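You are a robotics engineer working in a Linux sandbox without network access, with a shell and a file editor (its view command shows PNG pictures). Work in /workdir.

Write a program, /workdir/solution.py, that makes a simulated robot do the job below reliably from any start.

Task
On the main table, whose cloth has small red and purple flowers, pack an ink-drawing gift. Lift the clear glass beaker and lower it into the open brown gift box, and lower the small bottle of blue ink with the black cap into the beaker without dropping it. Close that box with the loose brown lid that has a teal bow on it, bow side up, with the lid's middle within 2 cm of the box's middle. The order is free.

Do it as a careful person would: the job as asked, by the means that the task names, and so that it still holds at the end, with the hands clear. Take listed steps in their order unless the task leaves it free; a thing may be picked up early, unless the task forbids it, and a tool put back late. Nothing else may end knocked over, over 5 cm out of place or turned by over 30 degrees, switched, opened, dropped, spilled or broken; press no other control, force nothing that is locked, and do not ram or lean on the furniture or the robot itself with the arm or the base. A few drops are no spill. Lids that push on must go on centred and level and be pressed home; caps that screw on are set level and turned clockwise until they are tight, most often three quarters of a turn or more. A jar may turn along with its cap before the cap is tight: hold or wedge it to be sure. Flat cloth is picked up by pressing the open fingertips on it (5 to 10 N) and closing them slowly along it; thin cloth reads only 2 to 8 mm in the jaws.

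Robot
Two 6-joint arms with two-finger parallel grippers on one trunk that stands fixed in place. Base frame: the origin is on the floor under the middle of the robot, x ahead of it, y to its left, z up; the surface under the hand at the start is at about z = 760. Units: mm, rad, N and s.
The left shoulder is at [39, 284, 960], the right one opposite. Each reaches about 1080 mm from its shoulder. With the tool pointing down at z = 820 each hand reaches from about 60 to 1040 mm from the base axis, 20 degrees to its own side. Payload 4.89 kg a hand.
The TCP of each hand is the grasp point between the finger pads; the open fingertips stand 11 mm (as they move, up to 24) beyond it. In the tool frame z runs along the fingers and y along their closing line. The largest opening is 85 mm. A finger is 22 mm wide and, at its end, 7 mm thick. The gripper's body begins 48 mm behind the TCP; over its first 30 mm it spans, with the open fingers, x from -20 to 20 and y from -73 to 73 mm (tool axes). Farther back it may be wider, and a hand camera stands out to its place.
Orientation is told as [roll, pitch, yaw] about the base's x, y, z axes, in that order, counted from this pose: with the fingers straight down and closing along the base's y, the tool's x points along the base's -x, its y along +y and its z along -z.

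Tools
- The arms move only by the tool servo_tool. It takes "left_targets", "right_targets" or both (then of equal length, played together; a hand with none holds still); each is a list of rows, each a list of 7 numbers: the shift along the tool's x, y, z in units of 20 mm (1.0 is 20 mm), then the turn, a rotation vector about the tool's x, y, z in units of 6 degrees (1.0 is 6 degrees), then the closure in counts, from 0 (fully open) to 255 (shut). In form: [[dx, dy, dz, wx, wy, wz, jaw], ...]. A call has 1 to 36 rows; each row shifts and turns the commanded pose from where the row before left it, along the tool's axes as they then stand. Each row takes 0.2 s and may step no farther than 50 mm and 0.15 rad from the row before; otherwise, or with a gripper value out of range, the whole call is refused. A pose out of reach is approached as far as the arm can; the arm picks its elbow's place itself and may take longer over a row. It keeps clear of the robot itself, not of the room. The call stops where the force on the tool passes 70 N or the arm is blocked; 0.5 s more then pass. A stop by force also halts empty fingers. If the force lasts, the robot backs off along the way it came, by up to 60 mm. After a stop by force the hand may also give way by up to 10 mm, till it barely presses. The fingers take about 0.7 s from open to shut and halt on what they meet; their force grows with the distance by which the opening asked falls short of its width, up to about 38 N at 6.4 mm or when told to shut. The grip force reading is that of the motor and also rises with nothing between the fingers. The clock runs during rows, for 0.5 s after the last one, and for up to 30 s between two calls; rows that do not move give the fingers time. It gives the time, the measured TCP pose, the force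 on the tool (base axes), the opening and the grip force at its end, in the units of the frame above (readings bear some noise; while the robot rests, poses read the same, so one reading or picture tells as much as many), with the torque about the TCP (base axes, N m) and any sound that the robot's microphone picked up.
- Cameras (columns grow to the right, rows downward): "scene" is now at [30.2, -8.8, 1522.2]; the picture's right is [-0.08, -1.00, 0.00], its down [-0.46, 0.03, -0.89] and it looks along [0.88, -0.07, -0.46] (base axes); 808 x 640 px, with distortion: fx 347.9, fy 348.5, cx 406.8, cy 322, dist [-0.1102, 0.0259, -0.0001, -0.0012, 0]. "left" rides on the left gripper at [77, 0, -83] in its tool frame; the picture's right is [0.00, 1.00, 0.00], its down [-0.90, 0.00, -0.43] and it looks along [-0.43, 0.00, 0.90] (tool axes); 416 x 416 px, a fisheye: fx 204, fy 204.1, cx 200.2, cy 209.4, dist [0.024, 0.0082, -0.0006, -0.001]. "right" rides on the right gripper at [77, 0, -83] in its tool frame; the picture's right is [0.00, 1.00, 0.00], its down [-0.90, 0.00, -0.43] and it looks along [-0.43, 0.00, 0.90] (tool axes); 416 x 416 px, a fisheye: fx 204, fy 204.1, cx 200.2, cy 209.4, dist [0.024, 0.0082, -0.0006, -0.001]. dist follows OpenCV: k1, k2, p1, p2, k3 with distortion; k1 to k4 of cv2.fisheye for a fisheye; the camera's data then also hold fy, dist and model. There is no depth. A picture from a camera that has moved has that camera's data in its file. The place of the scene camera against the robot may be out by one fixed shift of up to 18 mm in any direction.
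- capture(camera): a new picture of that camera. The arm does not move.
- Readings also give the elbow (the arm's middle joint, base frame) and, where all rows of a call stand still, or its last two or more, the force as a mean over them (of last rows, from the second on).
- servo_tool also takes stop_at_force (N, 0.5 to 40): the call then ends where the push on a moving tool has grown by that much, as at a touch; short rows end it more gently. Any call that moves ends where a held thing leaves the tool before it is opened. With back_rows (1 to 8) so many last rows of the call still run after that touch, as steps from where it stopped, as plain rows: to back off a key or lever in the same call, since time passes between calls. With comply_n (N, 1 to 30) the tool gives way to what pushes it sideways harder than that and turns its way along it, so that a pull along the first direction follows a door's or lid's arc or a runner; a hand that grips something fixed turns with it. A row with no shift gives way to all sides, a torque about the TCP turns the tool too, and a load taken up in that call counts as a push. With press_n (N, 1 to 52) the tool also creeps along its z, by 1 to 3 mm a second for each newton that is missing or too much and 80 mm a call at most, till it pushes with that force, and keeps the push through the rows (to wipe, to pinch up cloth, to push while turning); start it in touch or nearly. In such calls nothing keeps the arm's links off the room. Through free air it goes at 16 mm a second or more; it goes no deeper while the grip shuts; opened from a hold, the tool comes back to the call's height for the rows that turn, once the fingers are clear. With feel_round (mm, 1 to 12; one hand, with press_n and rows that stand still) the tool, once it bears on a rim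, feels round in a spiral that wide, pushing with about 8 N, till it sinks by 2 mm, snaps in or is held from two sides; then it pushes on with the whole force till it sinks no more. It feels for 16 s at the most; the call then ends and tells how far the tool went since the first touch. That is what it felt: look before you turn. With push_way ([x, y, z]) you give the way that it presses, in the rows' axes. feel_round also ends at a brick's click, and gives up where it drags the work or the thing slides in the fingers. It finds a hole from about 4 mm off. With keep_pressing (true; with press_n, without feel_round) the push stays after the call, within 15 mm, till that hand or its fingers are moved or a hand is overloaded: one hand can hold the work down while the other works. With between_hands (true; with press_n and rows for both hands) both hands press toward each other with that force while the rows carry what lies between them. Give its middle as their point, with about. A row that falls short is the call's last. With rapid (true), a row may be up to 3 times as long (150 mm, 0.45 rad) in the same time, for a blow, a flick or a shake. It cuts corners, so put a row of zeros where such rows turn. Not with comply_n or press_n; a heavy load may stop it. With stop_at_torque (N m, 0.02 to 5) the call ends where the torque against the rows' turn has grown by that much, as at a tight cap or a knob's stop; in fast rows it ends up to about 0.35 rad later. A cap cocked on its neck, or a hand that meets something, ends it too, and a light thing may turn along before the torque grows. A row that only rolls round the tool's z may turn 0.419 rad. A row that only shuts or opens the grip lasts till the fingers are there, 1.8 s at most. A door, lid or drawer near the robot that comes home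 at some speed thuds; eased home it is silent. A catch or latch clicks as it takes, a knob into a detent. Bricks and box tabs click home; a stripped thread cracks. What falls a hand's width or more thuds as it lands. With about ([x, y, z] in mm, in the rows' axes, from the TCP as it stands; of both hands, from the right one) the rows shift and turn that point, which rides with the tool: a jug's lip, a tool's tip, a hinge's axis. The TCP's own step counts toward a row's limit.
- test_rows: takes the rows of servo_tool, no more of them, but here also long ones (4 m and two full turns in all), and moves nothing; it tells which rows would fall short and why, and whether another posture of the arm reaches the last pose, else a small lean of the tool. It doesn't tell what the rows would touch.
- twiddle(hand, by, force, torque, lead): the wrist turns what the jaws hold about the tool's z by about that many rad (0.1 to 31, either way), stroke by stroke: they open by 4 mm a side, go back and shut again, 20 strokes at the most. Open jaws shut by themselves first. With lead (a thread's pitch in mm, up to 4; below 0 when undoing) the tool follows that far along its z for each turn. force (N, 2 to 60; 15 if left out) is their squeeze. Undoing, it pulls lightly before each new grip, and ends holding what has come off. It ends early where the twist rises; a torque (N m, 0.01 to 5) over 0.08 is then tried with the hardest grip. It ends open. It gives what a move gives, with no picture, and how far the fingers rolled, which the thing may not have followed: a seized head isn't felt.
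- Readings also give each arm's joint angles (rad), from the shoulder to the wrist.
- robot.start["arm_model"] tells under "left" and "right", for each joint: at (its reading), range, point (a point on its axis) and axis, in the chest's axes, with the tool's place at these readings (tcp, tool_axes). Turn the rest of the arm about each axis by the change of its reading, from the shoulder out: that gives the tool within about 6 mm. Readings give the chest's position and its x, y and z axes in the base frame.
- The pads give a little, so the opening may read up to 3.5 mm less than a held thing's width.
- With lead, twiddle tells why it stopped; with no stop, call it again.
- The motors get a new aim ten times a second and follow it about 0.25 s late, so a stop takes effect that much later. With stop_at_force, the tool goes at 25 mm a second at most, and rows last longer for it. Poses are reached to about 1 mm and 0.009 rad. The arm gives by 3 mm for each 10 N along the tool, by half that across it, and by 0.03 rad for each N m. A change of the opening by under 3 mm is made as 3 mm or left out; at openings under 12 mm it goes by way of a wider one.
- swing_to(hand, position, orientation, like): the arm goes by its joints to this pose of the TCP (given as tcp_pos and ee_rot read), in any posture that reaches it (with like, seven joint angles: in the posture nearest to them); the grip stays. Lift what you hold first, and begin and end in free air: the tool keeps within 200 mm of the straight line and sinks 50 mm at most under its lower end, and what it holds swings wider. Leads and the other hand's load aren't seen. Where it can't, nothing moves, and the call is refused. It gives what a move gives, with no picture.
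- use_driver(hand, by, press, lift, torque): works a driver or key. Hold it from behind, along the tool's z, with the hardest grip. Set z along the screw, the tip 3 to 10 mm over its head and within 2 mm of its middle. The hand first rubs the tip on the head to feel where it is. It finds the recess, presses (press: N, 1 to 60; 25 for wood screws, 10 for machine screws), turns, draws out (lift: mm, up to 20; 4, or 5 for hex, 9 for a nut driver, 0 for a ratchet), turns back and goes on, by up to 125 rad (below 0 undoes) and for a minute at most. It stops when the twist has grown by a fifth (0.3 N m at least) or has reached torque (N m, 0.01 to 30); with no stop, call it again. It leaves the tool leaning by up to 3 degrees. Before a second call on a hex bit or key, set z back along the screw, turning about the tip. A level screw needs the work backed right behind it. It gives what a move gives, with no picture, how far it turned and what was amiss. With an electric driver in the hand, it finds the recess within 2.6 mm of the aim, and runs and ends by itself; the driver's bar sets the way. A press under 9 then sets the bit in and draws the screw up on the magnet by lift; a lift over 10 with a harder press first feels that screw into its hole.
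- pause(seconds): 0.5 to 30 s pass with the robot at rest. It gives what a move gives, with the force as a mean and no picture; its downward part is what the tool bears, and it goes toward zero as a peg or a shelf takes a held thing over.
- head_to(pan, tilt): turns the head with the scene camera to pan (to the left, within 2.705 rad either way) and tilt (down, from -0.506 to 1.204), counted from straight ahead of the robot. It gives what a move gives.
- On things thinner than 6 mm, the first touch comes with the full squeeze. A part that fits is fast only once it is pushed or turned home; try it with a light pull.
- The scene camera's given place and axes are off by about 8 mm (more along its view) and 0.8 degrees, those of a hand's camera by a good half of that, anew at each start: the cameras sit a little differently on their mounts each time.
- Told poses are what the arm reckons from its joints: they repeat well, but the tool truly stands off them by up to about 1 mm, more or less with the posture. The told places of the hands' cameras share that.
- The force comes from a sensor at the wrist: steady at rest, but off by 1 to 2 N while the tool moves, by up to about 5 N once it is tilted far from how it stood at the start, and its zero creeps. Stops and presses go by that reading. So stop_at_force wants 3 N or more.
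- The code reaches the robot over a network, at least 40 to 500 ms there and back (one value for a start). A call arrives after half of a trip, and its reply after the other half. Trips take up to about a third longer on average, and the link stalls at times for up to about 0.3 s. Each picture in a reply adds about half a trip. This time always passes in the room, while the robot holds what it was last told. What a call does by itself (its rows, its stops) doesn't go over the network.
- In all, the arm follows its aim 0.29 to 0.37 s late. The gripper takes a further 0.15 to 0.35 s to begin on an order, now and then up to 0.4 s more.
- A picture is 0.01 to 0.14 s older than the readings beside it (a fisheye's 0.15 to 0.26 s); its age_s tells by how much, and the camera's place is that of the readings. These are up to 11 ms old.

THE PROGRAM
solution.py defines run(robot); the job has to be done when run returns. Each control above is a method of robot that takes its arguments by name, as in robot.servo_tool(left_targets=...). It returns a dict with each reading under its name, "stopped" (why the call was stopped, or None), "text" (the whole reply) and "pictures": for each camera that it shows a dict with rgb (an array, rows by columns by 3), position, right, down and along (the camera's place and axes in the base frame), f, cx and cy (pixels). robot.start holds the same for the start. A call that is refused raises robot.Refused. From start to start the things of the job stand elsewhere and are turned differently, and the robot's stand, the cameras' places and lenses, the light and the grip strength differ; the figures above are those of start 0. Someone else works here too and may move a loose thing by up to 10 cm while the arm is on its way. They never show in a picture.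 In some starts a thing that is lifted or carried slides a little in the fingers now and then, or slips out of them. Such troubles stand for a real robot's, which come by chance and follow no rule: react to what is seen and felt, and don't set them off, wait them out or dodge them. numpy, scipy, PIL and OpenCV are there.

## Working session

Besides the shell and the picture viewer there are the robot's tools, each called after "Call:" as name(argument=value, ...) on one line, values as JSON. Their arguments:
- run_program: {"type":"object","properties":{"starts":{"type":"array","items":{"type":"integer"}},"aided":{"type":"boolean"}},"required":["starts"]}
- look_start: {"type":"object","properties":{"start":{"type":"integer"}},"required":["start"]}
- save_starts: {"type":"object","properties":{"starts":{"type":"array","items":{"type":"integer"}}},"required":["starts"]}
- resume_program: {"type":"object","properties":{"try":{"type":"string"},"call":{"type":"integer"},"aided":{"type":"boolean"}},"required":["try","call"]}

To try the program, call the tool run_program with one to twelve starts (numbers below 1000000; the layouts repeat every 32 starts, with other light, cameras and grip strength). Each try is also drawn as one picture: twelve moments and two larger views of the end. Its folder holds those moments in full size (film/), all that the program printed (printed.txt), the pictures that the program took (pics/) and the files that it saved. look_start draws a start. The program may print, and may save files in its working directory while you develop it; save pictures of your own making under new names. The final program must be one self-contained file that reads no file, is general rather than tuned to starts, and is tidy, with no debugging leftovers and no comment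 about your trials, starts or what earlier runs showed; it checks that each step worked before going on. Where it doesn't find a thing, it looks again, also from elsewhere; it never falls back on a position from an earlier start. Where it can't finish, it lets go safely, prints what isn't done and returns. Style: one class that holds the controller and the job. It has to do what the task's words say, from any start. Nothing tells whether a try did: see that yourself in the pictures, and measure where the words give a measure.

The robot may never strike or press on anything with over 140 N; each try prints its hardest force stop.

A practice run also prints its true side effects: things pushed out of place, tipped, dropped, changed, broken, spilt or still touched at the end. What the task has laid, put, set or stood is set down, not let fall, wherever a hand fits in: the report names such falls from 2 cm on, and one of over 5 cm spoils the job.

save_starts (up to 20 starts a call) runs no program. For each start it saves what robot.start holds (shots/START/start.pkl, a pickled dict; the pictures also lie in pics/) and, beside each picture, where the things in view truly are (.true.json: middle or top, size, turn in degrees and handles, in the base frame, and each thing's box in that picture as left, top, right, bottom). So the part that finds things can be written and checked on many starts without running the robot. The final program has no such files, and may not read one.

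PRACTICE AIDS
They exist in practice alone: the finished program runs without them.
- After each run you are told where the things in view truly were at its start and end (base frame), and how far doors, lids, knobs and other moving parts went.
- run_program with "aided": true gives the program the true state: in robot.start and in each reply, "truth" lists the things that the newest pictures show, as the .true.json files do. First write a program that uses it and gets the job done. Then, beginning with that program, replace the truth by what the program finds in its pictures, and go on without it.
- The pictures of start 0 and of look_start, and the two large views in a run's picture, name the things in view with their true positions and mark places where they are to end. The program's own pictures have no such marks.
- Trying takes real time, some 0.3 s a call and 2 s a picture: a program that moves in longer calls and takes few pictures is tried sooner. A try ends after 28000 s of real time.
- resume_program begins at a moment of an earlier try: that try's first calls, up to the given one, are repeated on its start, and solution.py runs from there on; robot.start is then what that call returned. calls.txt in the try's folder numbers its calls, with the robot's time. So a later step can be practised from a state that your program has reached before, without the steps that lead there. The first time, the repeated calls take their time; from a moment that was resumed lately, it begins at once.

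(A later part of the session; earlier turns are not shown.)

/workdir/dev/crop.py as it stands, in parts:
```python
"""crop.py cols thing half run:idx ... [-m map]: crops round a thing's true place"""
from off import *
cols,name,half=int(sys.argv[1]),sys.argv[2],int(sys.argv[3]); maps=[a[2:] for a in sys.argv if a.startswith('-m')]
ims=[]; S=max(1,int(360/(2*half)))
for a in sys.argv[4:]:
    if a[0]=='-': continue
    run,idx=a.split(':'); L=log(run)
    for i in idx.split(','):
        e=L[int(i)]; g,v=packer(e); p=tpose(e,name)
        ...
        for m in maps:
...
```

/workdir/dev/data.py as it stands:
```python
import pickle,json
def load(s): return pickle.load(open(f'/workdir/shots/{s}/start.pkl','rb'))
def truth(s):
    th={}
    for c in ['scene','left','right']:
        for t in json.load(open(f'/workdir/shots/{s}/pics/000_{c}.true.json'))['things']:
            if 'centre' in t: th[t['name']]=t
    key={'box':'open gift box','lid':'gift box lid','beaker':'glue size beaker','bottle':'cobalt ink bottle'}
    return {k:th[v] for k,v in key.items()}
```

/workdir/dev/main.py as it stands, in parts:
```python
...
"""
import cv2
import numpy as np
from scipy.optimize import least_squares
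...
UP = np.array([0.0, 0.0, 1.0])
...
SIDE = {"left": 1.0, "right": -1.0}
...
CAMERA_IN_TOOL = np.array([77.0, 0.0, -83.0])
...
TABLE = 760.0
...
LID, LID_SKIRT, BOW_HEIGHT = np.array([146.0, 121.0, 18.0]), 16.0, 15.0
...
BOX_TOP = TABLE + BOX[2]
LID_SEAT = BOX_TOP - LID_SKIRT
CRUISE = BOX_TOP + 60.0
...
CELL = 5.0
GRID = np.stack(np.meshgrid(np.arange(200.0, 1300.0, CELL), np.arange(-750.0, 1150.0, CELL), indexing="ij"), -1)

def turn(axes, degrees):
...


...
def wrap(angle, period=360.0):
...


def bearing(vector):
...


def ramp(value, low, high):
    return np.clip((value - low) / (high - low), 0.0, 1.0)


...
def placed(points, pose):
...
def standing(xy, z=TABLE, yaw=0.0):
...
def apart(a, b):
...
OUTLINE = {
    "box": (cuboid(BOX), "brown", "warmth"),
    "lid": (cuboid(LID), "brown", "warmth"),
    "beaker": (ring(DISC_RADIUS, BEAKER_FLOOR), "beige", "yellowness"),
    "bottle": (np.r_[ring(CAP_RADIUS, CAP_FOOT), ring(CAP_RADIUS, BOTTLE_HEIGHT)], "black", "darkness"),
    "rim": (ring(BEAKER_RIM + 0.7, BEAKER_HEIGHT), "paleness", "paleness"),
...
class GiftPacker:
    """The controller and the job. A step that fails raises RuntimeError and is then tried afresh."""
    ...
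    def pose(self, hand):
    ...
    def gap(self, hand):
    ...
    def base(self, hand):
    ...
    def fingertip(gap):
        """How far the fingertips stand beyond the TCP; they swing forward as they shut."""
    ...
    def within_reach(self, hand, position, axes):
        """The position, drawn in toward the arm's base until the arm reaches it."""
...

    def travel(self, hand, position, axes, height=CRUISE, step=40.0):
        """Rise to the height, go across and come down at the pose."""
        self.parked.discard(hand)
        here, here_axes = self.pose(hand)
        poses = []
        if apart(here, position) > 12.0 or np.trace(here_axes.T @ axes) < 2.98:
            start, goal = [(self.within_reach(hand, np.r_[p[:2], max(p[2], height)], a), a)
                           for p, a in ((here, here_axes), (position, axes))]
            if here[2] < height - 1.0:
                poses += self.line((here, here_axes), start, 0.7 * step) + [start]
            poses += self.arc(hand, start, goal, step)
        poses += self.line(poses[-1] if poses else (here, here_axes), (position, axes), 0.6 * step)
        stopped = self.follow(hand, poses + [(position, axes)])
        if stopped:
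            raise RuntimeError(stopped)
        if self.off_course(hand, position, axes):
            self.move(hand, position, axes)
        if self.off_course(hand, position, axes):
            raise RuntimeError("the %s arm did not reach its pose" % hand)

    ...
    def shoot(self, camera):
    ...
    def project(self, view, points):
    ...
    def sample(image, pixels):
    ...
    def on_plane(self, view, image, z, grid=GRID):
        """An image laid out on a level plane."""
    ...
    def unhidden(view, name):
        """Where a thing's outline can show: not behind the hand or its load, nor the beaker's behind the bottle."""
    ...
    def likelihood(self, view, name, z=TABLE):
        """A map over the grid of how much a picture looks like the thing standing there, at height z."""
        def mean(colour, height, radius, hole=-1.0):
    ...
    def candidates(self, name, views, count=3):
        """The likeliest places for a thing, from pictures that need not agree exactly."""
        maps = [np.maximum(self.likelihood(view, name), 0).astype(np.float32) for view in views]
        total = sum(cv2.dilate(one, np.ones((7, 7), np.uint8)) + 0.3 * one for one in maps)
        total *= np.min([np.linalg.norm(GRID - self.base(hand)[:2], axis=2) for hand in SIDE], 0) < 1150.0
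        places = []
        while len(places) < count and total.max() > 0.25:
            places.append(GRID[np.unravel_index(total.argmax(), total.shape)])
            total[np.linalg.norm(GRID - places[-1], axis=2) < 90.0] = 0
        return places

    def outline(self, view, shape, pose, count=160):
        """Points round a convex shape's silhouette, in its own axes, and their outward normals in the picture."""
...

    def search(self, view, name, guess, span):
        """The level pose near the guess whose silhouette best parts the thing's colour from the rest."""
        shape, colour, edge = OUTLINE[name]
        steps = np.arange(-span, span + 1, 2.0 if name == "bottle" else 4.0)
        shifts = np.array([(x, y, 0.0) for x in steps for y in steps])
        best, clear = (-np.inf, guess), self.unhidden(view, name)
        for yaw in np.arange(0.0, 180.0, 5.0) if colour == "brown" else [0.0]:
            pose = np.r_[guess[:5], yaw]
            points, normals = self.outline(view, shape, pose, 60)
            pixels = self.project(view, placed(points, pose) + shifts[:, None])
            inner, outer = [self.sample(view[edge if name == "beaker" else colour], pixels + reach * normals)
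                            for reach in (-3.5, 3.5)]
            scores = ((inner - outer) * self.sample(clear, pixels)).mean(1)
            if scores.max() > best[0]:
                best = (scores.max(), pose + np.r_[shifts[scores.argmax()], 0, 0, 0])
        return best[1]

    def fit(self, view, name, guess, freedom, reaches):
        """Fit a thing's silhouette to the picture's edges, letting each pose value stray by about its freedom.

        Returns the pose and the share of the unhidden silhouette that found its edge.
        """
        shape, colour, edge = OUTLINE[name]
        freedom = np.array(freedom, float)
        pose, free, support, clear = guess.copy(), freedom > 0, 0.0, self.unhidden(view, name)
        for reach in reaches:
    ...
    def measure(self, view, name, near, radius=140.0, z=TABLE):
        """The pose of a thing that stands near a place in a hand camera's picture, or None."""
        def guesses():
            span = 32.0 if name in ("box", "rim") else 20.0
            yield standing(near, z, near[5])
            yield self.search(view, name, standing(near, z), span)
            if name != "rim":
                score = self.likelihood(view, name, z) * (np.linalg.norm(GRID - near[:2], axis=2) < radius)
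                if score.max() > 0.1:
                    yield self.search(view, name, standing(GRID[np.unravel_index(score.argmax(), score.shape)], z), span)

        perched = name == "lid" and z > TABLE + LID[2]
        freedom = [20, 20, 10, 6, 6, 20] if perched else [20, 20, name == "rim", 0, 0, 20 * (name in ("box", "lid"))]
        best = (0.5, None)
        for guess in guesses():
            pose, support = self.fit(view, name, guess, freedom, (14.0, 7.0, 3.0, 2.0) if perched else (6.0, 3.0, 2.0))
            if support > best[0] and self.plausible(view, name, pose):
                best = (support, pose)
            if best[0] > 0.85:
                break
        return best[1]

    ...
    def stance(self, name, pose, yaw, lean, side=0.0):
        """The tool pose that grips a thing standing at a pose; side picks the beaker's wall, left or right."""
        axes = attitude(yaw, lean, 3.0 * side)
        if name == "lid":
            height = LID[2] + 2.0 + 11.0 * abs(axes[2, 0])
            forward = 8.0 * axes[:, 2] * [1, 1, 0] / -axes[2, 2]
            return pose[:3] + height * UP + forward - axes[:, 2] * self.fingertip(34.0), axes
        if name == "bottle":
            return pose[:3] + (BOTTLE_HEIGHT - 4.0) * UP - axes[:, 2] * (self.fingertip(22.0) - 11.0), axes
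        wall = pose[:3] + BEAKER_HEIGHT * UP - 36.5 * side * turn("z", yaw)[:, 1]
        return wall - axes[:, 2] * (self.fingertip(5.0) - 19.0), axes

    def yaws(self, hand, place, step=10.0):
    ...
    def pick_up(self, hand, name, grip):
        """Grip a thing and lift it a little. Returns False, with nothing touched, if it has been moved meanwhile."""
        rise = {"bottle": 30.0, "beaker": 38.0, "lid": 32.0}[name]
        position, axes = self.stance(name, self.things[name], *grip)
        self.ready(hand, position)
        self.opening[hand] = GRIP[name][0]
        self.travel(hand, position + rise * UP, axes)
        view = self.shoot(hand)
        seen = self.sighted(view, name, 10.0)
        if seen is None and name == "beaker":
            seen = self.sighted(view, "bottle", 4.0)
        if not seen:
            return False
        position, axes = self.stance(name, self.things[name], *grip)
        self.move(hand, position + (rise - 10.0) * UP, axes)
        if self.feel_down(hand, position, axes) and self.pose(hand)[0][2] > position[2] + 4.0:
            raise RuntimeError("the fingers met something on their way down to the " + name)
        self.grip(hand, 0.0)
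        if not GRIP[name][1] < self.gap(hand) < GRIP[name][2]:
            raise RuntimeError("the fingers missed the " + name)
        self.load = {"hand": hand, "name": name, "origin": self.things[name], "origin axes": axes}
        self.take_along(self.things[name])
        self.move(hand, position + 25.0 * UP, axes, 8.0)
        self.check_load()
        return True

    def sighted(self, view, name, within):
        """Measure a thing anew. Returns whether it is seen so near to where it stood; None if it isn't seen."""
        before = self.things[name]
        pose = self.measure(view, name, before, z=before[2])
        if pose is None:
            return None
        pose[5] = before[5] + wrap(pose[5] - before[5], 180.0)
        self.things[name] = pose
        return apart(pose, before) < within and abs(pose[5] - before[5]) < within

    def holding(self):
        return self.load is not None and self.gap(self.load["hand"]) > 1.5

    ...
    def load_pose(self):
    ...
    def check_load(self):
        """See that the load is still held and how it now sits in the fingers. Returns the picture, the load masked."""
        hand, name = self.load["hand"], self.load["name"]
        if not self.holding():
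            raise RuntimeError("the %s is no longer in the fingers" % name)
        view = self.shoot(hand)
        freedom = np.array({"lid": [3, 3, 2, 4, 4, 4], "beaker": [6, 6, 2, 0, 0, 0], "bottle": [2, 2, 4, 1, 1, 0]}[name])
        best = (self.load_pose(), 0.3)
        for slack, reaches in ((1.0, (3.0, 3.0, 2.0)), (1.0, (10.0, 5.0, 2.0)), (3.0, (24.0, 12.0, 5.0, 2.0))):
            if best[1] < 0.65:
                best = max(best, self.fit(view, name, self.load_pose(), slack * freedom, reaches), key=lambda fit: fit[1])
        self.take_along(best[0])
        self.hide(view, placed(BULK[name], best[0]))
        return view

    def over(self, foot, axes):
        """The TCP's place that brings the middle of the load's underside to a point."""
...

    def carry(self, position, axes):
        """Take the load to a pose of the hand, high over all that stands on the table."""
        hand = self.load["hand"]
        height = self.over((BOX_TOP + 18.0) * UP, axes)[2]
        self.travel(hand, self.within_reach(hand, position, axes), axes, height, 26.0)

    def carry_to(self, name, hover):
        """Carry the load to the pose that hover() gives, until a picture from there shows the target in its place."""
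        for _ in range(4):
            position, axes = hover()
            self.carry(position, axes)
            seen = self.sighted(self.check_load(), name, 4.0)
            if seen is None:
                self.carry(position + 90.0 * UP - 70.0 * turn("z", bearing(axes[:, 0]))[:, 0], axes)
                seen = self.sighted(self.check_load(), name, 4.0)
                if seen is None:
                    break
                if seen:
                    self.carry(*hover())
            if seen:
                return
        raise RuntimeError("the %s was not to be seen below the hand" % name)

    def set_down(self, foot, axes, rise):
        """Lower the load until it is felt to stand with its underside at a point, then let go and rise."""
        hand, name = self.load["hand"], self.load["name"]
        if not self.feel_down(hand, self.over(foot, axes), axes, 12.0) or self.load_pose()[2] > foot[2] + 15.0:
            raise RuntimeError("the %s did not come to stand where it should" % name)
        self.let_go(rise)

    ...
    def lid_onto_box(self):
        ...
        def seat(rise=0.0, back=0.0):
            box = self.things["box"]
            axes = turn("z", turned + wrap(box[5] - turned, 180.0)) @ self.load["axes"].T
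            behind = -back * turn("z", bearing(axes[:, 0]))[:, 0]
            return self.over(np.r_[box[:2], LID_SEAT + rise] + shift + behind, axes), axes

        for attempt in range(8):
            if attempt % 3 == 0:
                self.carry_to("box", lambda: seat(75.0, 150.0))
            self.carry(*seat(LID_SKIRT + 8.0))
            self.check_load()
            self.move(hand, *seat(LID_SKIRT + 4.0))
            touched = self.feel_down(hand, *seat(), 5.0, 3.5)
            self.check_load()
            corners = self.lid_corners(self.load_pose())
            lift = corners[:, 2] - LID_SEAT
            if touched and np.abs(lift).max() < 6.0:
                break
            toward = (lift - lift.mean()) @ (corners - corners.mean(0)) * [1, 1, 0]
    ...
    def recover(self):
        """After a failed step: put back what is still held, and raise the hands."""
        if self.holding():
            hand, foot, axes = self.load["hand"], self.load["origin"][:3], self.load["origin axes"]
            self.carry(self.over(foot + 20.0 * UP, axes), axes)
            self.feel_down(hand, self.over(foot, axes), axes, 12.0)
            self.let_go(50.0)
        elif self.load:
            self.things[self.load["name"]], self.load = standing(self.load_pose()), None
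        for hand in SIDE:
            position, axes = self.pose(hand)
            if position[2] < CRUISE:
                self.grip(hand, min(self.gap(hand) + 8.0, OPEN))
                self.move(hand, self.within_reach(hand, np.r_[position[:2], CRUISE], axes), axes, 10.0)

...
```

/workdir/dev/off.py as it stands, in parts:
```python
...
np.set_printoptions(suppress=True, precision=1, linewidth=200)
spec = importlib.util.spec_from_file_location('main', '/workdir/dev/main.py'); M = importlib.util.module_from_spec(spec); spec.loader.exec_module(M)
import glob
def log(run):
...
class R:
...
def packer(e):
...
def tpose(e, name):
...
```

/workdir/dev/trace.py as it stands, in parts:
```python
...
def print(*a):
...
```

Call:
run_program(starts=[23,24,25,26,27,29], aided=true)

```text
start 23: the program ran to its end; ended at 193 s after 96 calls; force stops 0; side effects: none; picture: runs/012_start23/film.png
truly, at the start (base frame, mm): glue size beaker middle [484.0, -34.0, 805.0], turned -25.0 degrees; cobalt ink bottle middle [653.0, -286.0, 799.0], turned -16.0 degrees; size beaker top [484.0, -34.0, 764.0], turned -25.0 degrees; gift box lid middle [793.0, 52.0, 776.0], turned -135.0 degrees; open gift box middle [927.0, 233.0, 814.0], turned 142.0 degrees; block eraser middle [509.0, -198.0, 771.0], turned -65.0 degrees; silk flower sprig middle [834.0, -269.0, 780.0], turned -125.0 degrees
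truly, at the end (base frame, mm): gift box lid middle [927.0, 233.0, 868.0], turned -38.0 degrees; open gift box middle [927.0, 233.0, 814.0], turned 142.0 degrees
INJECTED DROP ('bottle', 1, (0, 0, 0))
Trouble: the bottle is no longer in the fingers
The gift is packed.

start 24: the program ran to its end; ended at 422 s after 160 calls; force stops 0; side effects: none; picture: runs/012_start24/film.png
truly, at the start (base frame, mm): glue size beaker middle [621.0, -114.0, 805.0], turned 54.0 degrees; cobalt ink bottle middle [517.0, -169.0, 799.0], turned 132.0 degrees; size beaker top [621.0, -114.0, 764.0], turned 54.0 degrees; gift box lid middle [819.0, -58.0, 776.0], turned -135.0 degrees; open gift box middle [1060.0, 80.0, 814.0], turned -26.0 degrees; block eraser middle [580.0, -269.0, 771.0], turned -65.0 degrees
truly, at the end (base frame, mm): glue size beaker middle [622.0, -111.0, 805.0], turned 43.0 degrees; open gift box top [1060.0, 80.0, 762.0], turned -26.0 degrees; cobalt ink bottle middle [622.0, -110.0, 803.0], turned 158.0 degrees; size beaker top [622.0, -111.0, 764.0], turned 43.0 degrees; gift box lid middle [819.0, -58.0, 776.0], turned -135.0 degrees; open gift box middle [1060.0, 80.0, 814.0], turned -26.0 degrees; block eraser middle [580.0, -269.0, 771.0], turned -65.0 degrees; sold stamp middle [969.0, -49.0, 796.0], turned -135.0 degrees
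INJECTED DROP ('bottle', 1, (0, 0, 97))
Trouble: the bottle is no longer in the fingers
Trouble: the box was not to be seen below the hand
Trouble: the box was not to be seen below the hand
Trouble: the box was not to be seen below the hand
Trouble: the box was not to be seen below the hand

start 25: the program ran to its end; ended at 196 s after 100 calls; force stops 0; side effects: none; picture: runs/012_start25/film.png
truly, at the start (base frame, mm): glue size beaker middle [646.0, 62.0, 805.0], turned 164.0 degrees; cobalt ink bottle middle [626.0, -249.0, 799.0], turned 43.0 degrees; size beaker top [646.0, 62.0, 764.0], turned 164.0 degrees; gift box lid middle [1046.0, 132.0, 776.0], turned -135.0 degrees; open gift box middle [885.0, 263.0, 814.0], turned 131.0 degrees; block eraser middle [545.0, -233.0, 771.0], turned -65.0 degrees
truly, at the end (base frame, mm): gift box lid middle [883.0, 261.0, 868.0], turned 132.0 degrees; open gift box middle [884.0, 262.0, 814.0], turned 132.0 degrees
INJECTED DROP ('beaker', 1, (0, 0, 0))
Trouble: the beaker is no longer in the fingers
The gift is packed.

start 26: the program ran to its end; ended at 384 s after 154 calls; force stops 0; side effects: size beaker was dropped, not set down; picture: runs/012_start26/film.png
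truly, at the start (base frame, mm): glue size beaker middle [900.0, -149.0, 805.0], turned -61.0 degrees; cobalt ink bottle middle [655.0, -116.0, 799.0], turned 102.0 degrees; size beaker top [900.0, -149.0, 764.0], turned -61.0 degrees; gift box lid middle [841.0, 20.0, 776.0], turned -135.0 degrees; open gift box middle [1050.0, 115.0, 814.0], turned 131.0 degrees; block eraser middle [580.0, -269.0, 771.0], turned -65.0 degrees
truly, at the end (base frame, mm): glue size beaker middle [900.0, -116.0, 805.0], turned -65.0 degrees; open gift box top [1050.0, 115.0, 762.0], turned 131.0 degrees; cobalt ink bottle middle [892.0, -122.0, 803.0], turned 127.0 degrees; size beaker top [900.0, -116.0, 764.0], turned -65.0 degrees; gift box lid middle [841.0, 20.0, 776.0], turned -135.0 degrees; open gift box middle [1050.0, 115.0, 814.0], turned 131.0 degrees
INJECTED DROP ('beaker', 1, (0, 0, 97))
Trouble: the beaker is no longer in the fingers
Trouble: row 1 steps farther than a row can; nothing moved
Trouble: the left arm did not reach its pose
Trouble: the left arm did not reach its pose
Trouble: the beaker was not found
Trouble: the left arm did not reach its pose
Not done: beaker into box, lid onto box.

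start 27: the program ran to its end; ended at 164 s after 90 calls; force stops 0; side effects: none; picture: runs/012_start27/film.png
truly, at the start (base frame, mm): glue size beaker middle [770.0, -170.0, 805.0], turned 125.0 degrees; cobalt ink bottle middle [713.0, -351.0, 799.0], turned 77.0 degrees; size beaker top [770.0, -170.0, 764.0], turned 125.0 degrees; gift box lid middle [697.0, 45.0, 776.0], turned -135.0 degrees; open gift box middle [915.0, 132.0, 814.0], turned 76.0 degrees; block eraser middle [580.0, -198.0, 771.0], turned -65.0 degrees
truly, at the end (base frame, mm): gift box lid middle [915.0, 131.0, 868.0], turned -104.0 degrees; open gift box middle [915.0, 132.0, 814.0], turned 76.0 degrees
INJECTED DROP ('lid', 2, (0, 0, 0))
Trouble: the lid is no longer in the fingers
The gift is packed.

start 29: the program ran to its end; ended at 185 s after 92 calls; force stops 0; side effects: none; picture: runs/012_start29/film.png
truly, at the start (base frame, mm): glue size beaker middle [750.0, -245.0, 805.0], turned -27.0 degrees; cobalt ink bottle middle [849.0, -180.0, 799.0], turned -139.0 degrees; size beaker top [750.0, -245.0, 764.0], turned -27.0 degrees; gift box lid middle [688.0, 49.0, 776.0], turned -135.0 degrees; open gift box middle [789.0, 205.0, 814.0], turned -120.0 degrees; block eraser middle [545.0, -233.0, 771.0], turned -65.0 degrees
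truly, at the end (base frame, mm): gift box lid middle [789.0, 205.0, 868.0], turned -120.0 degrees; open gift box middle [789.0, 205.0, 814.0], turned -120.0 degrees
INJECTED DROP ('lid', 3, (15, 10, 0))
Trouble: the lid is no longer in the fingers
The gift is packed.
```

```bash
cd /workdir; grep -n -B17 -m1 "Trouble: the box" runs/012_start24/trace.txt | cut -c1-190; echo; grep -n -A26 -m1 "INJECTED" runs/012_start26/trace.txt | cut -c1-170; grep -n -B7 -m2 "did not reach" runs/012_start26/trace.txt | cut -c1-190
```

```text
83-    t=138.3 l n=12 [585.4, -125.7, 890.8] gap 18.0 F [0.3, -0.8, 1.5] 
84-  pic 18
85-  measure beaker [ 620.6 -113.5    0. ] sup [0.88] true [621.0, -114.0, 805.0] yaw 54.0 tilt 0 z [760.0, 850.0]
86-    t=140.3 l n=2 [585.3, -125.9, 881.9] gap 18.0 F [0.0, -0.8, 1.8] 
87-    t=142.7 l n=7 [586.5, -125.0, 853.1] gap 18.0 F [0.5, -0.9, 1.7] 
88-    t=144.3 l n=1 [586.3, -125.2, 853.2] gap 8.4 F [0.1, -1.5, 2.2] 
89-    t=146.3 l n=5 [586.5, -125.4, 878.4] gap 8.4 F [0.2, -0.8, -1.8] 
90-  pic 19
91-  load beaker [ 620.4 -114.6  784.9   -0.5    0.2   -0. ] -> [ 619.9 -115.5  785.1   -0.5    0.2   -0. ] support 0.47 3 true [621.0, -116.0, 830.0] yaw 53.0 tilt 1 z [784.0, 876.0]
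92-    t=154.3 l n=32 [1032.5, 70.3, 974.5] gap 8.4 F [-0.2, -1.0, -0.7] 
93-  pic 20
94-  load beaker [1062.9   88.2  881.4   -0.7   -0.1   14.7] -> [1064.1   86.7  881.5   -0.7   -0.1   14.7] support 0.34 3 true [1064.0, 88.0, 926.0] yaw 68.0 tilt 1 z [880.0, 972.0]
95-  measure box None sup [0.0, 0.0] true [1060.0, 80.0, 814.0] yaw -26.0 tilt 0 z [760.0, 868.0]
96-    t=158.2 l n=10 [991.9, 127.2, 1065.5] gap 8.4 F [0.0, -1.2, -1.1] 
97-  pic 21
98-  load beaker [1023.   144.3  972.5   -0.2    0.1   14.7] -> [1022.4  145.3  972.6   -0.2    0.1   14.7] support 0.34 3 true [1023.0, 145.0, 1017.0] yaw 68.0 tilt 1 z [971.0, 1063.0]
99-  measure box None sup [0.45, 0.45] true [1060.0, 80.0, 814.0] yaw -26.0 tilt 0 z [760.0, 868.0]
100:Trouble: the box was not to be seen below the hand

64:INJECTED DROP ('beaker', 1, (0, 0, 97))
65-    t=116.0 l n=1 [894.2, -112.0, 976.1] gap 14.8 F [-0.4, 1.7, 0.3]  heard: thud
66-    t=117.6 l n=1 [894.2, -112.0, 976.1] gap 0.0 F [-0.5, 1.5, 0.0] 
67-    t=119.2 l n=3 [894.0, -112.0, 1011.0] gap 0.0 F [-0.7, 1.9, 0.3] 
68-    t=120.4 l n=1 [894.0, -112.0, 1010.9] gap 0.0 F [-1.0, 1.3, 0.3] 
69-Trouble: the beaker is no longer in the fingers
70-    t=123.4 l n=10 [967.1, 123.6, 961.0] gap 85.2 F [-0.7, 1.0, 0.2] 
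71-  pic 15
72-  measure box [1049.8  116.   130.6] sup [1.0] true [1050.0, 115.0, 814.0] yaw 131.0 tilt 0 z [760.0, 868.0]
73-  measure rim None sup [0.0, 0.13] true [900.0, -116.0, 805.0] yaw -65.0 tilt 0 z [760.0, 850.0]
74-    t=130.4 l n=27 [389.2, 567.8, 1120.7] gap 85.2 F [-0.4, -0.4, -0.3] 
75-    t=136.5 r n=25 [836.6, -104.8, 931.7] gap 85.2 F [-0.1, -0.4, 1.0] 
76-  pic 16
77-  measure beaker None sup [0.27, 0.35, 0.35] true [900.0, -116.0, 805.0] yaw -65.0 tilt 0 z [760.0, 850.0]
78-    t=143.2 r n=25 [391.1, -570.8, 1121.1] gap 85.2 F [0.6, 0.5, 0.6] 
79-  pic 17
80-  pic 18
81-    t=155.9 l n=36 [205.8, 356.7, 1125.2] gap 85.2 F [0.1, -0.3, 0.4] 
82-Trouble: row 1 steps farther than a row can; nothing moved
83-    t=162.1 l n=24 [994.1, 143.2, 959.8] gap 85.2 F [-0.4, 0.5, 1.2] 
84-  pic 19
85-  measure box [1050.2  116.2  130.6] sup [1.0] true [1050.0, 115.0, 814.0] yaw 131.0 tilt 0 z [760.0, 868.0]
86-  measure rim None sup [0.0, 0.0] true [900.0, -116.0, 805.0] yaw -65.0 tilt 0 z [760.0, 850.0]
87-    t=169.1 l n=27 [389.0, 568.7, 1121.9] gap 85.2 F [0.1, -0.1, 0.1] 
88-  pic 20
89-  pic 21
90-    t=179.1 r n=20 [984.8, -471.6, 1103.5] gap 85.2 F [0.1, -0.4, 1.0] 
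91-  pic 22
92-    t=182.3 r n=8 [996.7, -454.8, 917.5] gap 85.2 F [0.1, -0.3, 1.1] 
93-  pic 23
94-  measure beaker None sup [0.0, 0.14, 0.14] true [900.0, -116.0, 805.0] yaw -65.0 tilt 0 z [760.0, 850.0]
95-    t=188.6 r n=23 [388.8, -568.5, 1118.2] gap 85.2 F [0.4, 0.0, 0.5] 
96-    t=190.8 l n=11 [234.2, 476.4, 1125.4] gap 85.2 F [0.2, -0.3, -0.4] 
97-    t=192.0 l n=7 [233.1, 475.9, 1125.6] gap 85.2 F [0.2, 0.0, 0.1] 
98:Trouble: the left arm did not reach its pose
--
108-  pic 27
109-    t=220.6 r n=8 [996.0, -453.1, 918.0] gap 85.2 F [0.2, -0.3, 0.8] 
110-  pic 28
111-  measure beaker None sup [0.0, 0.11, 0.16] true [900.0, -116.0, 805.0] yaw -65.0 tilt 0 z [760.0, 850.0]
112-    t=226.8 r n=23 [390.2, -570.2, 1118.7] gap 85.2 F [0.8, 0.2, 0.5] 
113-    t=229.0 l n=11 [234.5, 476.2, 1124.1] gap 85.2 F [0.3, -0.5, 0.0] 
114-    t=230.3 l n=7 [234.3, 476.4, 1124.2] gap 85.2 F [0.4, -0.5, 0.0] 
115:Trouble: the left arm did not reach its pose
```

```bash
cd /workdir/dev; python3 show.py 3 012_start24:19,20,21 012_start26:14,16,18
```

```text
(no output)
```

View /workdir/view/a.png

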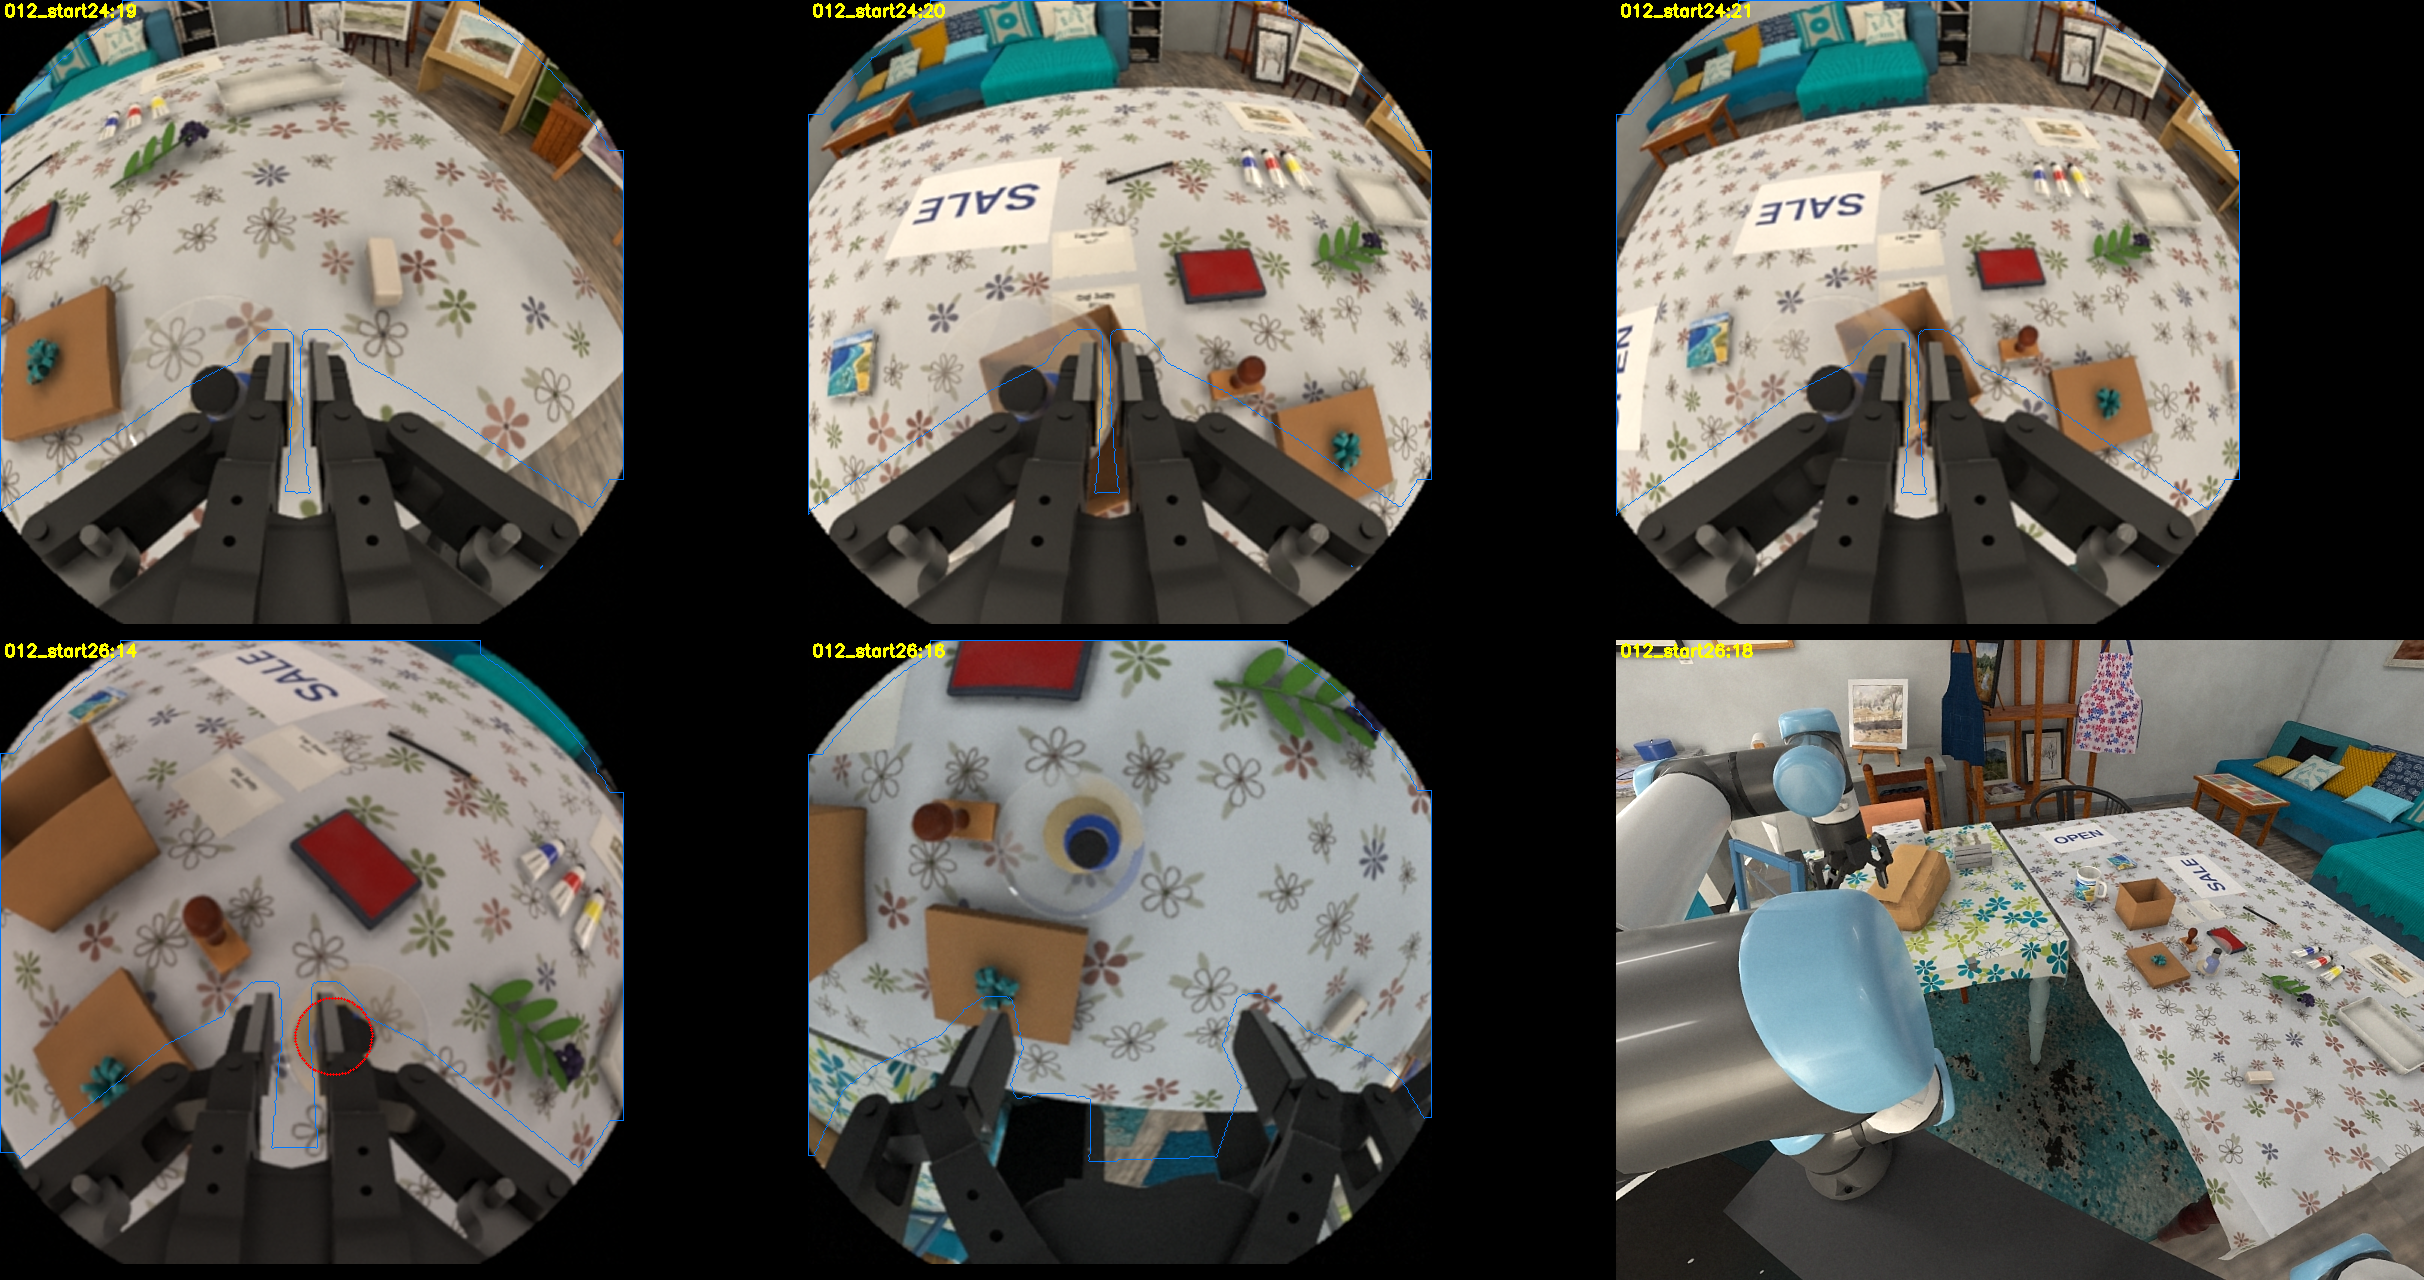

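```bash
cd /workdir/dev; python3 crop.py 4 beaker 45 012_start26:16 -mbeige -myellowness -mblack; cat > t14.py <<'EOF'
from off import *
L=log('012_start26'); e=L[16]; g,v=packer(e); print(e['calls'], e['truth']['beaker'])
print(g.fit(v,'beaker',tpose(e,'beaker'),[20,20,0,0,0,0],(6.,3.,2.)))
for path in sorted(glob.glob('/workdir/runs/01[012]*/log.pkl')):
    L=pickle.load(open(path,'rb')); es=[e for e in L if e['load'] and e['load']['name']=='beaker']
    if len(es)<2: continue
    e=es[0]; g=M.GiftPacker(R(e['state'])); pos,ax=g.pose(e['load']['hand']); f0=ax@e['load']['foot']; side=np.sign(f0@ax[:,1])
    yv=ax[:,1]*side*[1,1,0]; xv=M.turn('z',M.bearing(ax[:,0]))[:,0]
    f1=ax@es[1]['load']['foot']; t=np.array(e['truth']['beaker']['centre'])-pos
    print('lean %2.0f gap %.1f  before %.1f  fit %.1f  truemid %.1f | x: fit %.1f true %.1f tilt %d'%(np.degrees(np.arccos(-ax[2,2])),g.gap(e['load']['hand']),f0@yv,f1@yv,t@yv,(f1-f0)@xv,(t-f0)@xv,e['truth']['beaker']['tilt']))
EOF
python3 t14.py | sort -k2 -n
```

```text
[('beaker', array([ 900.1, -148. ,  760. ,    0. ,    0. ,    0. ]), (), {}, None)] {'name': 'glue size beaker', 'centre': [900.0, -116.0, 805.0], 'size': [80.0, 78.0, 90.0], 'yaw': -65.0, 'tilt': 0, 'foot_top_z': [760.0, 850.0]}
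lean  2 gap 4.4  before 35.5  fit 34.1  truemid 35.3 | x: fit 1.3 true 1.3 tilt 2
lean  2 gap 4.5  before 36.0  fit 33.1  truemid 36.1 | x: fit -0.2 true -0.7 tilt 2
lean  3 gap 4.8  before 34.6  fit 33.1  truemid 35.8 | x: fit -0.3 true 0.1 tilt 2
lean  3 gap 4.8  before 35.2  fit 34.1  truemid 36.3 | x: fit 0.1 true 0.1 tilt 2
lean  3 gap 4.9  before 34.3  fit 32.9  truemid 36.0 | x: fit -1.2 true -0.8 tilt 2
lean  3 gap 4.9  before 35.7  fit 32.7  truemid 34.9 | x: fit 2.1 true 0.8 tilt 2
lean  3 gap 5.1  before 36.0  fit 33.7  truemid 37.4 | x: fit -0.9 true -0.8 tilt 2
lean  3 gap 5.2  before 35.5  fit 35.1  truemid 35.9 | x: fit 0.5 true -0.3 tilt 2
lean  3 gap 5.3  before 35.2  fit 34.9  truemid 35.8 | x: fit 0.4 true 1.6 tilt 2
lean  3 gap 5.3  before 36.3  fit 34.8  truemid 36.6 | x: fit -0.6 true 0.5 tilt 2
lean  3 gap 5.6  before 36.5  fit 34.9  truemid 36.3 | x: fit -0.3 true -0.1 tilt 2
lean 12 gap 5.1  before 36.5  fit 35.2  truemid 36.1 | x: fit 3.2 true 3.0 tilt 1
lean 12 gap 5.2  before 36.5  fit 37.5  truemid 36.7 | x: fit 2.5 true 2.6 tilt 0
lean 12 gap 5.3  before 35.9  fit 33.9  truemid 36.1 | x: fit 3.3 true 3.8 tilt 1
lean 12 gap 5.3  before 36.1  fit 34.0  truemid 36.7 | x: fit 2.1 true 1.9 tilt 1
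lean 12 gap 5.5  before 36.7  fit 37.2  truemid 37.0 | x: fit 2.8 true 2.3 tilt 1
lean 12 gap 5.5  before 37.3  fit 36.4  truemid 36.8 | x: fit 2.2 true 2.3 tilt 1
lean 20 gap 6.0  before 35.9  fit 36.6  truemid 36.6 | x: fit 2.6 true 4.2 tilt 1
lean 20 gap 6.1  before 36.6  fit 35.0  truemid 36.4 | x: fit 3.3 true 3.8 tilt 1
lean 27 gap 5.9  before 36.0  fit 35.7  truemid 36.2 | x: fit 1.5 true 3.3 tilt 0
lean 27 gap 6.4  before 36.8  fit 37.2  truemid 36.1 | x: fit 2.9 true 2.5 tilt 0
lean 34 gap 6.5  before 36.3  fit 36.2  truemid 36.6 | x: fit 4.5 true 4.1 tilt 1
lean 40 gap 7.1  before 37.4  fit 38.1  truemid 35.9 | x: fit 4.3 true 3.1 tilt 0
lean 40 gap 7.2  before 37.0  fit 35.7  truemid 36.2 | x: fit 4.1 true 3.3 tilt 0
lean 52 gap 8.4  before 35.2  fit 34.4  truemid 35.1 | x: fit 0.7 true 1.5 tilt 1
(array([ 898.7, -115. ,  760. ,    0. ,    0. ,  -65. ]), np.float64(0.7642095067983115))
```

View /workdir/view/a.png

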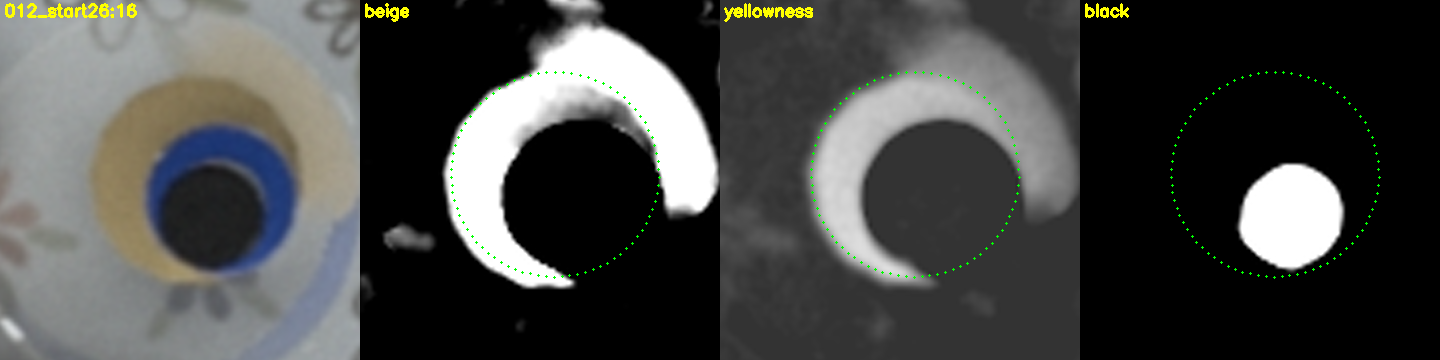

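```bash
cd /workdir && python3 - <<'EOF'
s=open('dev/main.py').read()
def swap(a,b,new):
    global s
    i=s.index(a); j=s.index(b,i); s=s[:i]+new+s[j:]
def rep(a,b):
    global s
    assert a in s,a
    s=s.replace(a,b)

swap("    def travel(self","        self.parked.discard",'''    def travel(self, hand, position, axes):
        """Rise until the hand or its load is over all that stands on the table, go across and come down at the pose."""
        height, step = (self.over((BOX_TOP + 18.0) * UP, axes)[2], 26.0) if self.load else (CRUISE, 40.0)
''')
swap("    def carry(self","    def set_down",'''    def carry_to(self, name, hover):
        """Carry the load to the pose that hover() gives, until a picture shows the target where it was taken to be."""
        hand = self.load["hand"]
        for _ in range(4):
            position, axes = hover()
            self.travel(hand, self.within_reach(hand, position, axes), axes)
            seen = self.confirm(hand, name, 4.0)
            if seen:
                return
            if seen is None:
                break
        raise RuntimeError("the %s was not to be seen below the hand" % name)

''')
rep("            self.carry(*seat(LID_SKIRT + 8.0))\n","            self.travel(hand, *seat(LID_SKIRT + 8.0))\n")
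rep("            self.carry(self.over(foot + 20.0 * UP, axes), axes)\n","            self.travel(hand, self.over(foot + 20.0 * UP, axes), axes)\n")
swap('''        view = self.shoot(hand)
        seen = self.sighted(view, name, 10.0)''',"        position, axes = self.stance(name, self.things[name], *grip)\n        self.move",'''        if not self.confirm(hand, name, 10.0):
            return False
''')
swap("    def sighted(self","    def holding",'''    def confirm(self, hand, name, within):
        """Measure a thing anew. Returns whether it stands so near to where it stood, or None if it is not seen.

        Where the fingers or their load hide it, the hand draws back for the picture and then returns.
        """
        before, (here, axes) = self.things[name], self.pose(hand)
        pose = self.measure(self.check_load() if self.load else self.shoot(hand), name, before, z=before[2])
        drawn_back = pose is None
        if drawn_back:
            self.travel(hand, self.vantage(hand, before[:3] + 50.0 * UP), axes)
            pose = self.measure(self.check_load() if self.load else self.shoot(hand), name, before, z=before[2])
            if pose is None:
                return None
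        pose[5] = before[5] + wrap(pose[5] - before[5], 180.0)
        self.things[name] = pose
        still = apart(pose, before) < within and abs(pose[5] - before[5]) < within
        if still and drawn_back:
            self.travel(hand, here, axes)
        return still

    def vantage(self, hand, point):
        """A place above and behind the hand's, from which a point shows well ahead of the fingers."""
        position, axes = self.pose(hand)
        position = position + 60.0 * UP
        for _ in range(14):
            position = position - 20.0 * camera_side(axes)
            across, _, along = (point - position) @ axes - CAMERA_IN_TOOL
            if -across < 0.1 * along:
                break
        return self.within_reach(hand, position, axes)

''')
rep('''def ramp(''','''def camera_side(axes):
    """The level direction in which the camera stands out from a tool."""
    return turn("z", bearing(axes[:, 0]))[:, 0]


def ramp(''')
rep('''            behind = -back * turn("z", bearing(axes[:, 0]))[:, 0]
            return self.over(np.r_[box[:2], LID_SEAT + rise] + shift + behind, axes), axes
''','''            return self.over(np.r_[box[:2], LID_SEAT + rise] + shift - back * camera_side(axes), axes), axes
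''')
rep("seat(75.0, 150.0)","seat(75.0, 165.0)")
rep('''        return wall - axes[:, 2] * (self.fingertip(5.0) - 19.0), axes
''','''        return wall - axes[:, 2] * (self.fingertip(5.0) - 19.0) - min(lean / 4, 3.0) * camera_side(axes), axes
''')
rep("best = (self.load_pose(), 0.3)","best = (self.load_pose(), 0.5)")

swap("    def search(self","    def fit(self",'''    def search(self, view, name, centre, span):
        """Level poses round a centre whose silhouette best parts the thing's colour from the rest, the best first."""
        shape, colour, edge = OUTLINE[name]
        steps = np.arange(-span, span + 1, 2.0 if name == "bottle" else 4.0)
        shifts = np.array([(x, y, 0.0) for x in steps for y in steps])
        yaws = np.arange(0.0, 180.0, 5.0) if colour == "brown" else [0.0]
        scores, clear = [], self.unhidden(view, name)
        for yaw in yaws:
            pose = np.r_[centre[:5], yaw]
            points, normals = self.outline(view, shape, pose, 60)
            pixels = self.project(view, placed(points, pose) + shifts[:, None])
            inner, outer = pixels - 3.5 * normals, pixels + 3.5 * normals
            step = self.sample(view[colour], inner) - self.sample(view[colour], outer)
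            if name == "beaker":
                step = np.clip(self.sample(view[edge], inner) - self.sample(view[edge], outer), -0.2, 0.2)
                step *= self.sample(view[colour], inner)
            scores.append((step * self.sample(clear, pixels)).mean(1))
        scores = np.array(scores)
        while scores.max() > 0:
            yaw, shift = np.unravel_index(scores.argmax(), scores.shape)
            yield np.r_[centre[:3] + shifts[shift], 0.0, 0.0, yaws[yaw]]
            scores[:, np.linalg.norm(shifts - shifts[shift], axis=1) < 12.0] = 0

''')
swap("        def guesses():","        perched =",'''        def guesses():
            yield standing(near, z, near[5])
            if name == "beaker":
                yield from islice(self.search(view, name, standing(near, z), radius), 5)
                return
            span = 32.0 if name in ("box", "rim") else 20.0
            yield from islice(self.search(view, name, standing(near, z), span), 1)
            if name != "rim":
                score = self.likelihood(view, name, z) * (np.linalg.norm(GRID - near[:2], axis=2) < radius)
                if score.max() > 0.1:
                    peak = GRID[np.unravel_index(score.argmax(), score.shape)]
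                    yield from islice(self.search(view, name, standing(peak, z), span), 2)

''')
rep('import cv2\n','from itertools import islice\n\nimport cv2\n')
swap('''        maps = [np.maximum(self.likelihood''',"        places = []",'''        total = 0.0
        for view in views:
            on_cloth = ramp(cv2.blur(self.on_plane(view, view["cloth"], TABLE), (49, 49)), 0.05, 0.2)
            score = np.maximum(self.likelihood(view, name) * on_cloth, 0).astype(np.float32)
            total += cv2.dilate(score, np.ones((7, 7), np.uint8)) + 0.3 * score
        distance = np.min([np.linalg.norm(GRID - self.base(hand)[:2], axis=2) for hand in SIDE], 0)
        total *= (300.0 < distance) & (distance < 1150.0)
''')
rep("np.arange(200.0, 1300.0, CELL)","np.arange(250.0, 1300.0, CELL)")
open('dev/main.py','w').write(s)
EOF
cat > dev/coarse.py <<'EOF'
from off import *
import data, os
starts=sorted(int(x) for x in os.listdir('/workdir/shots'))
if len(sys.argv)>1: starts=[s for s in starts if s>=int(sys.argv[1])]
res={n:[] for n in('box','lid','beaker','bottle')}
class RR:
    def __init__(s,st): s.start=st
for s in starts:
    g=M.GiftPacker(RR(data.load(s))); T=data.truth(s%32 if len(data.truth(s))<4 else s)
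    for n in res:
        c=g.candidates(n,g.overview); d=[round(M.apart(p,T[n]['centre'])) for p in c]
        res[n].append(d[0] if d else 999)
        if not d or d[0]>60: print(s,n,d,c,T[n]['centre'])
print({n:(int(np.median(v)),max(v)) for n,v in res.items()},len(starts))
EOF
cd dev; python3 coarse.py; python3 replay.py 010 011 012
```

```text
{'box': (19, 53), 'lid': (8, 25), 'beaker': (8, 21), 'bottle': (11, 36)} 32
010_start6 18 beaker err None [0.0, 0.14, 0.13, 0.0, 0.0, 0.0] load None tilt 0
010_start8 19 lid err 23.2 [0.0, 0.19, 1.0] load None tilt 0
011_start46 14 beaker err 1.6 [0.57, 0.57, 0.42, 0.2, 0.24, 0.16] load None tilt 0
012_start24 20 box err None [0.0, 0.0] load beaker tilt 0
012_start24 21 box err None [0.47, 0.45] load beaker tilt 0
012_start24 28 box err None [0.0, 0.0] load beaker tilt 0
012_start24 29 box err None [0.48, 0.48] load beaker tilt 0
012_start24 36 box err None [0.0, 0.0] load beaker tilt 0
012_start24 37 box err None [0.47, 0.47] load beaker tilt 0
012_start24 44 box err None [0.0, 0.0] load beaker tilt 0
012_start29 22 lid err 5.5 [0.53, 0.71, 0.88] load None tilt 11
012_start29 23 lid err None [0.0, 0.24, 0.24, 0.24] load None tilt 11
012_start29 23 lid err 4.8 [0.0, 0.95] load None tilt 11
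012_start29 24 lid err 4.6 [1.0] load None tilt 11
beaker 146 err mean/max 1.2 3.4 support min/10%/median 0.57 0.79 1.00
bottle 116 err mean/max 1.0 2.3 support min/10%/median 0.90 1.00 1.00
box 113 err mean/max 1.4 2.9 support min/10%/median 0.63 0.89 0.97
rim 24 err mean/max 1.3 2.1 support min/10%/median 0.99 1.00 1.00
lid 74 err mean/max 1.3 4.8 support min/10%/median 0.63 0.98 1.00
```

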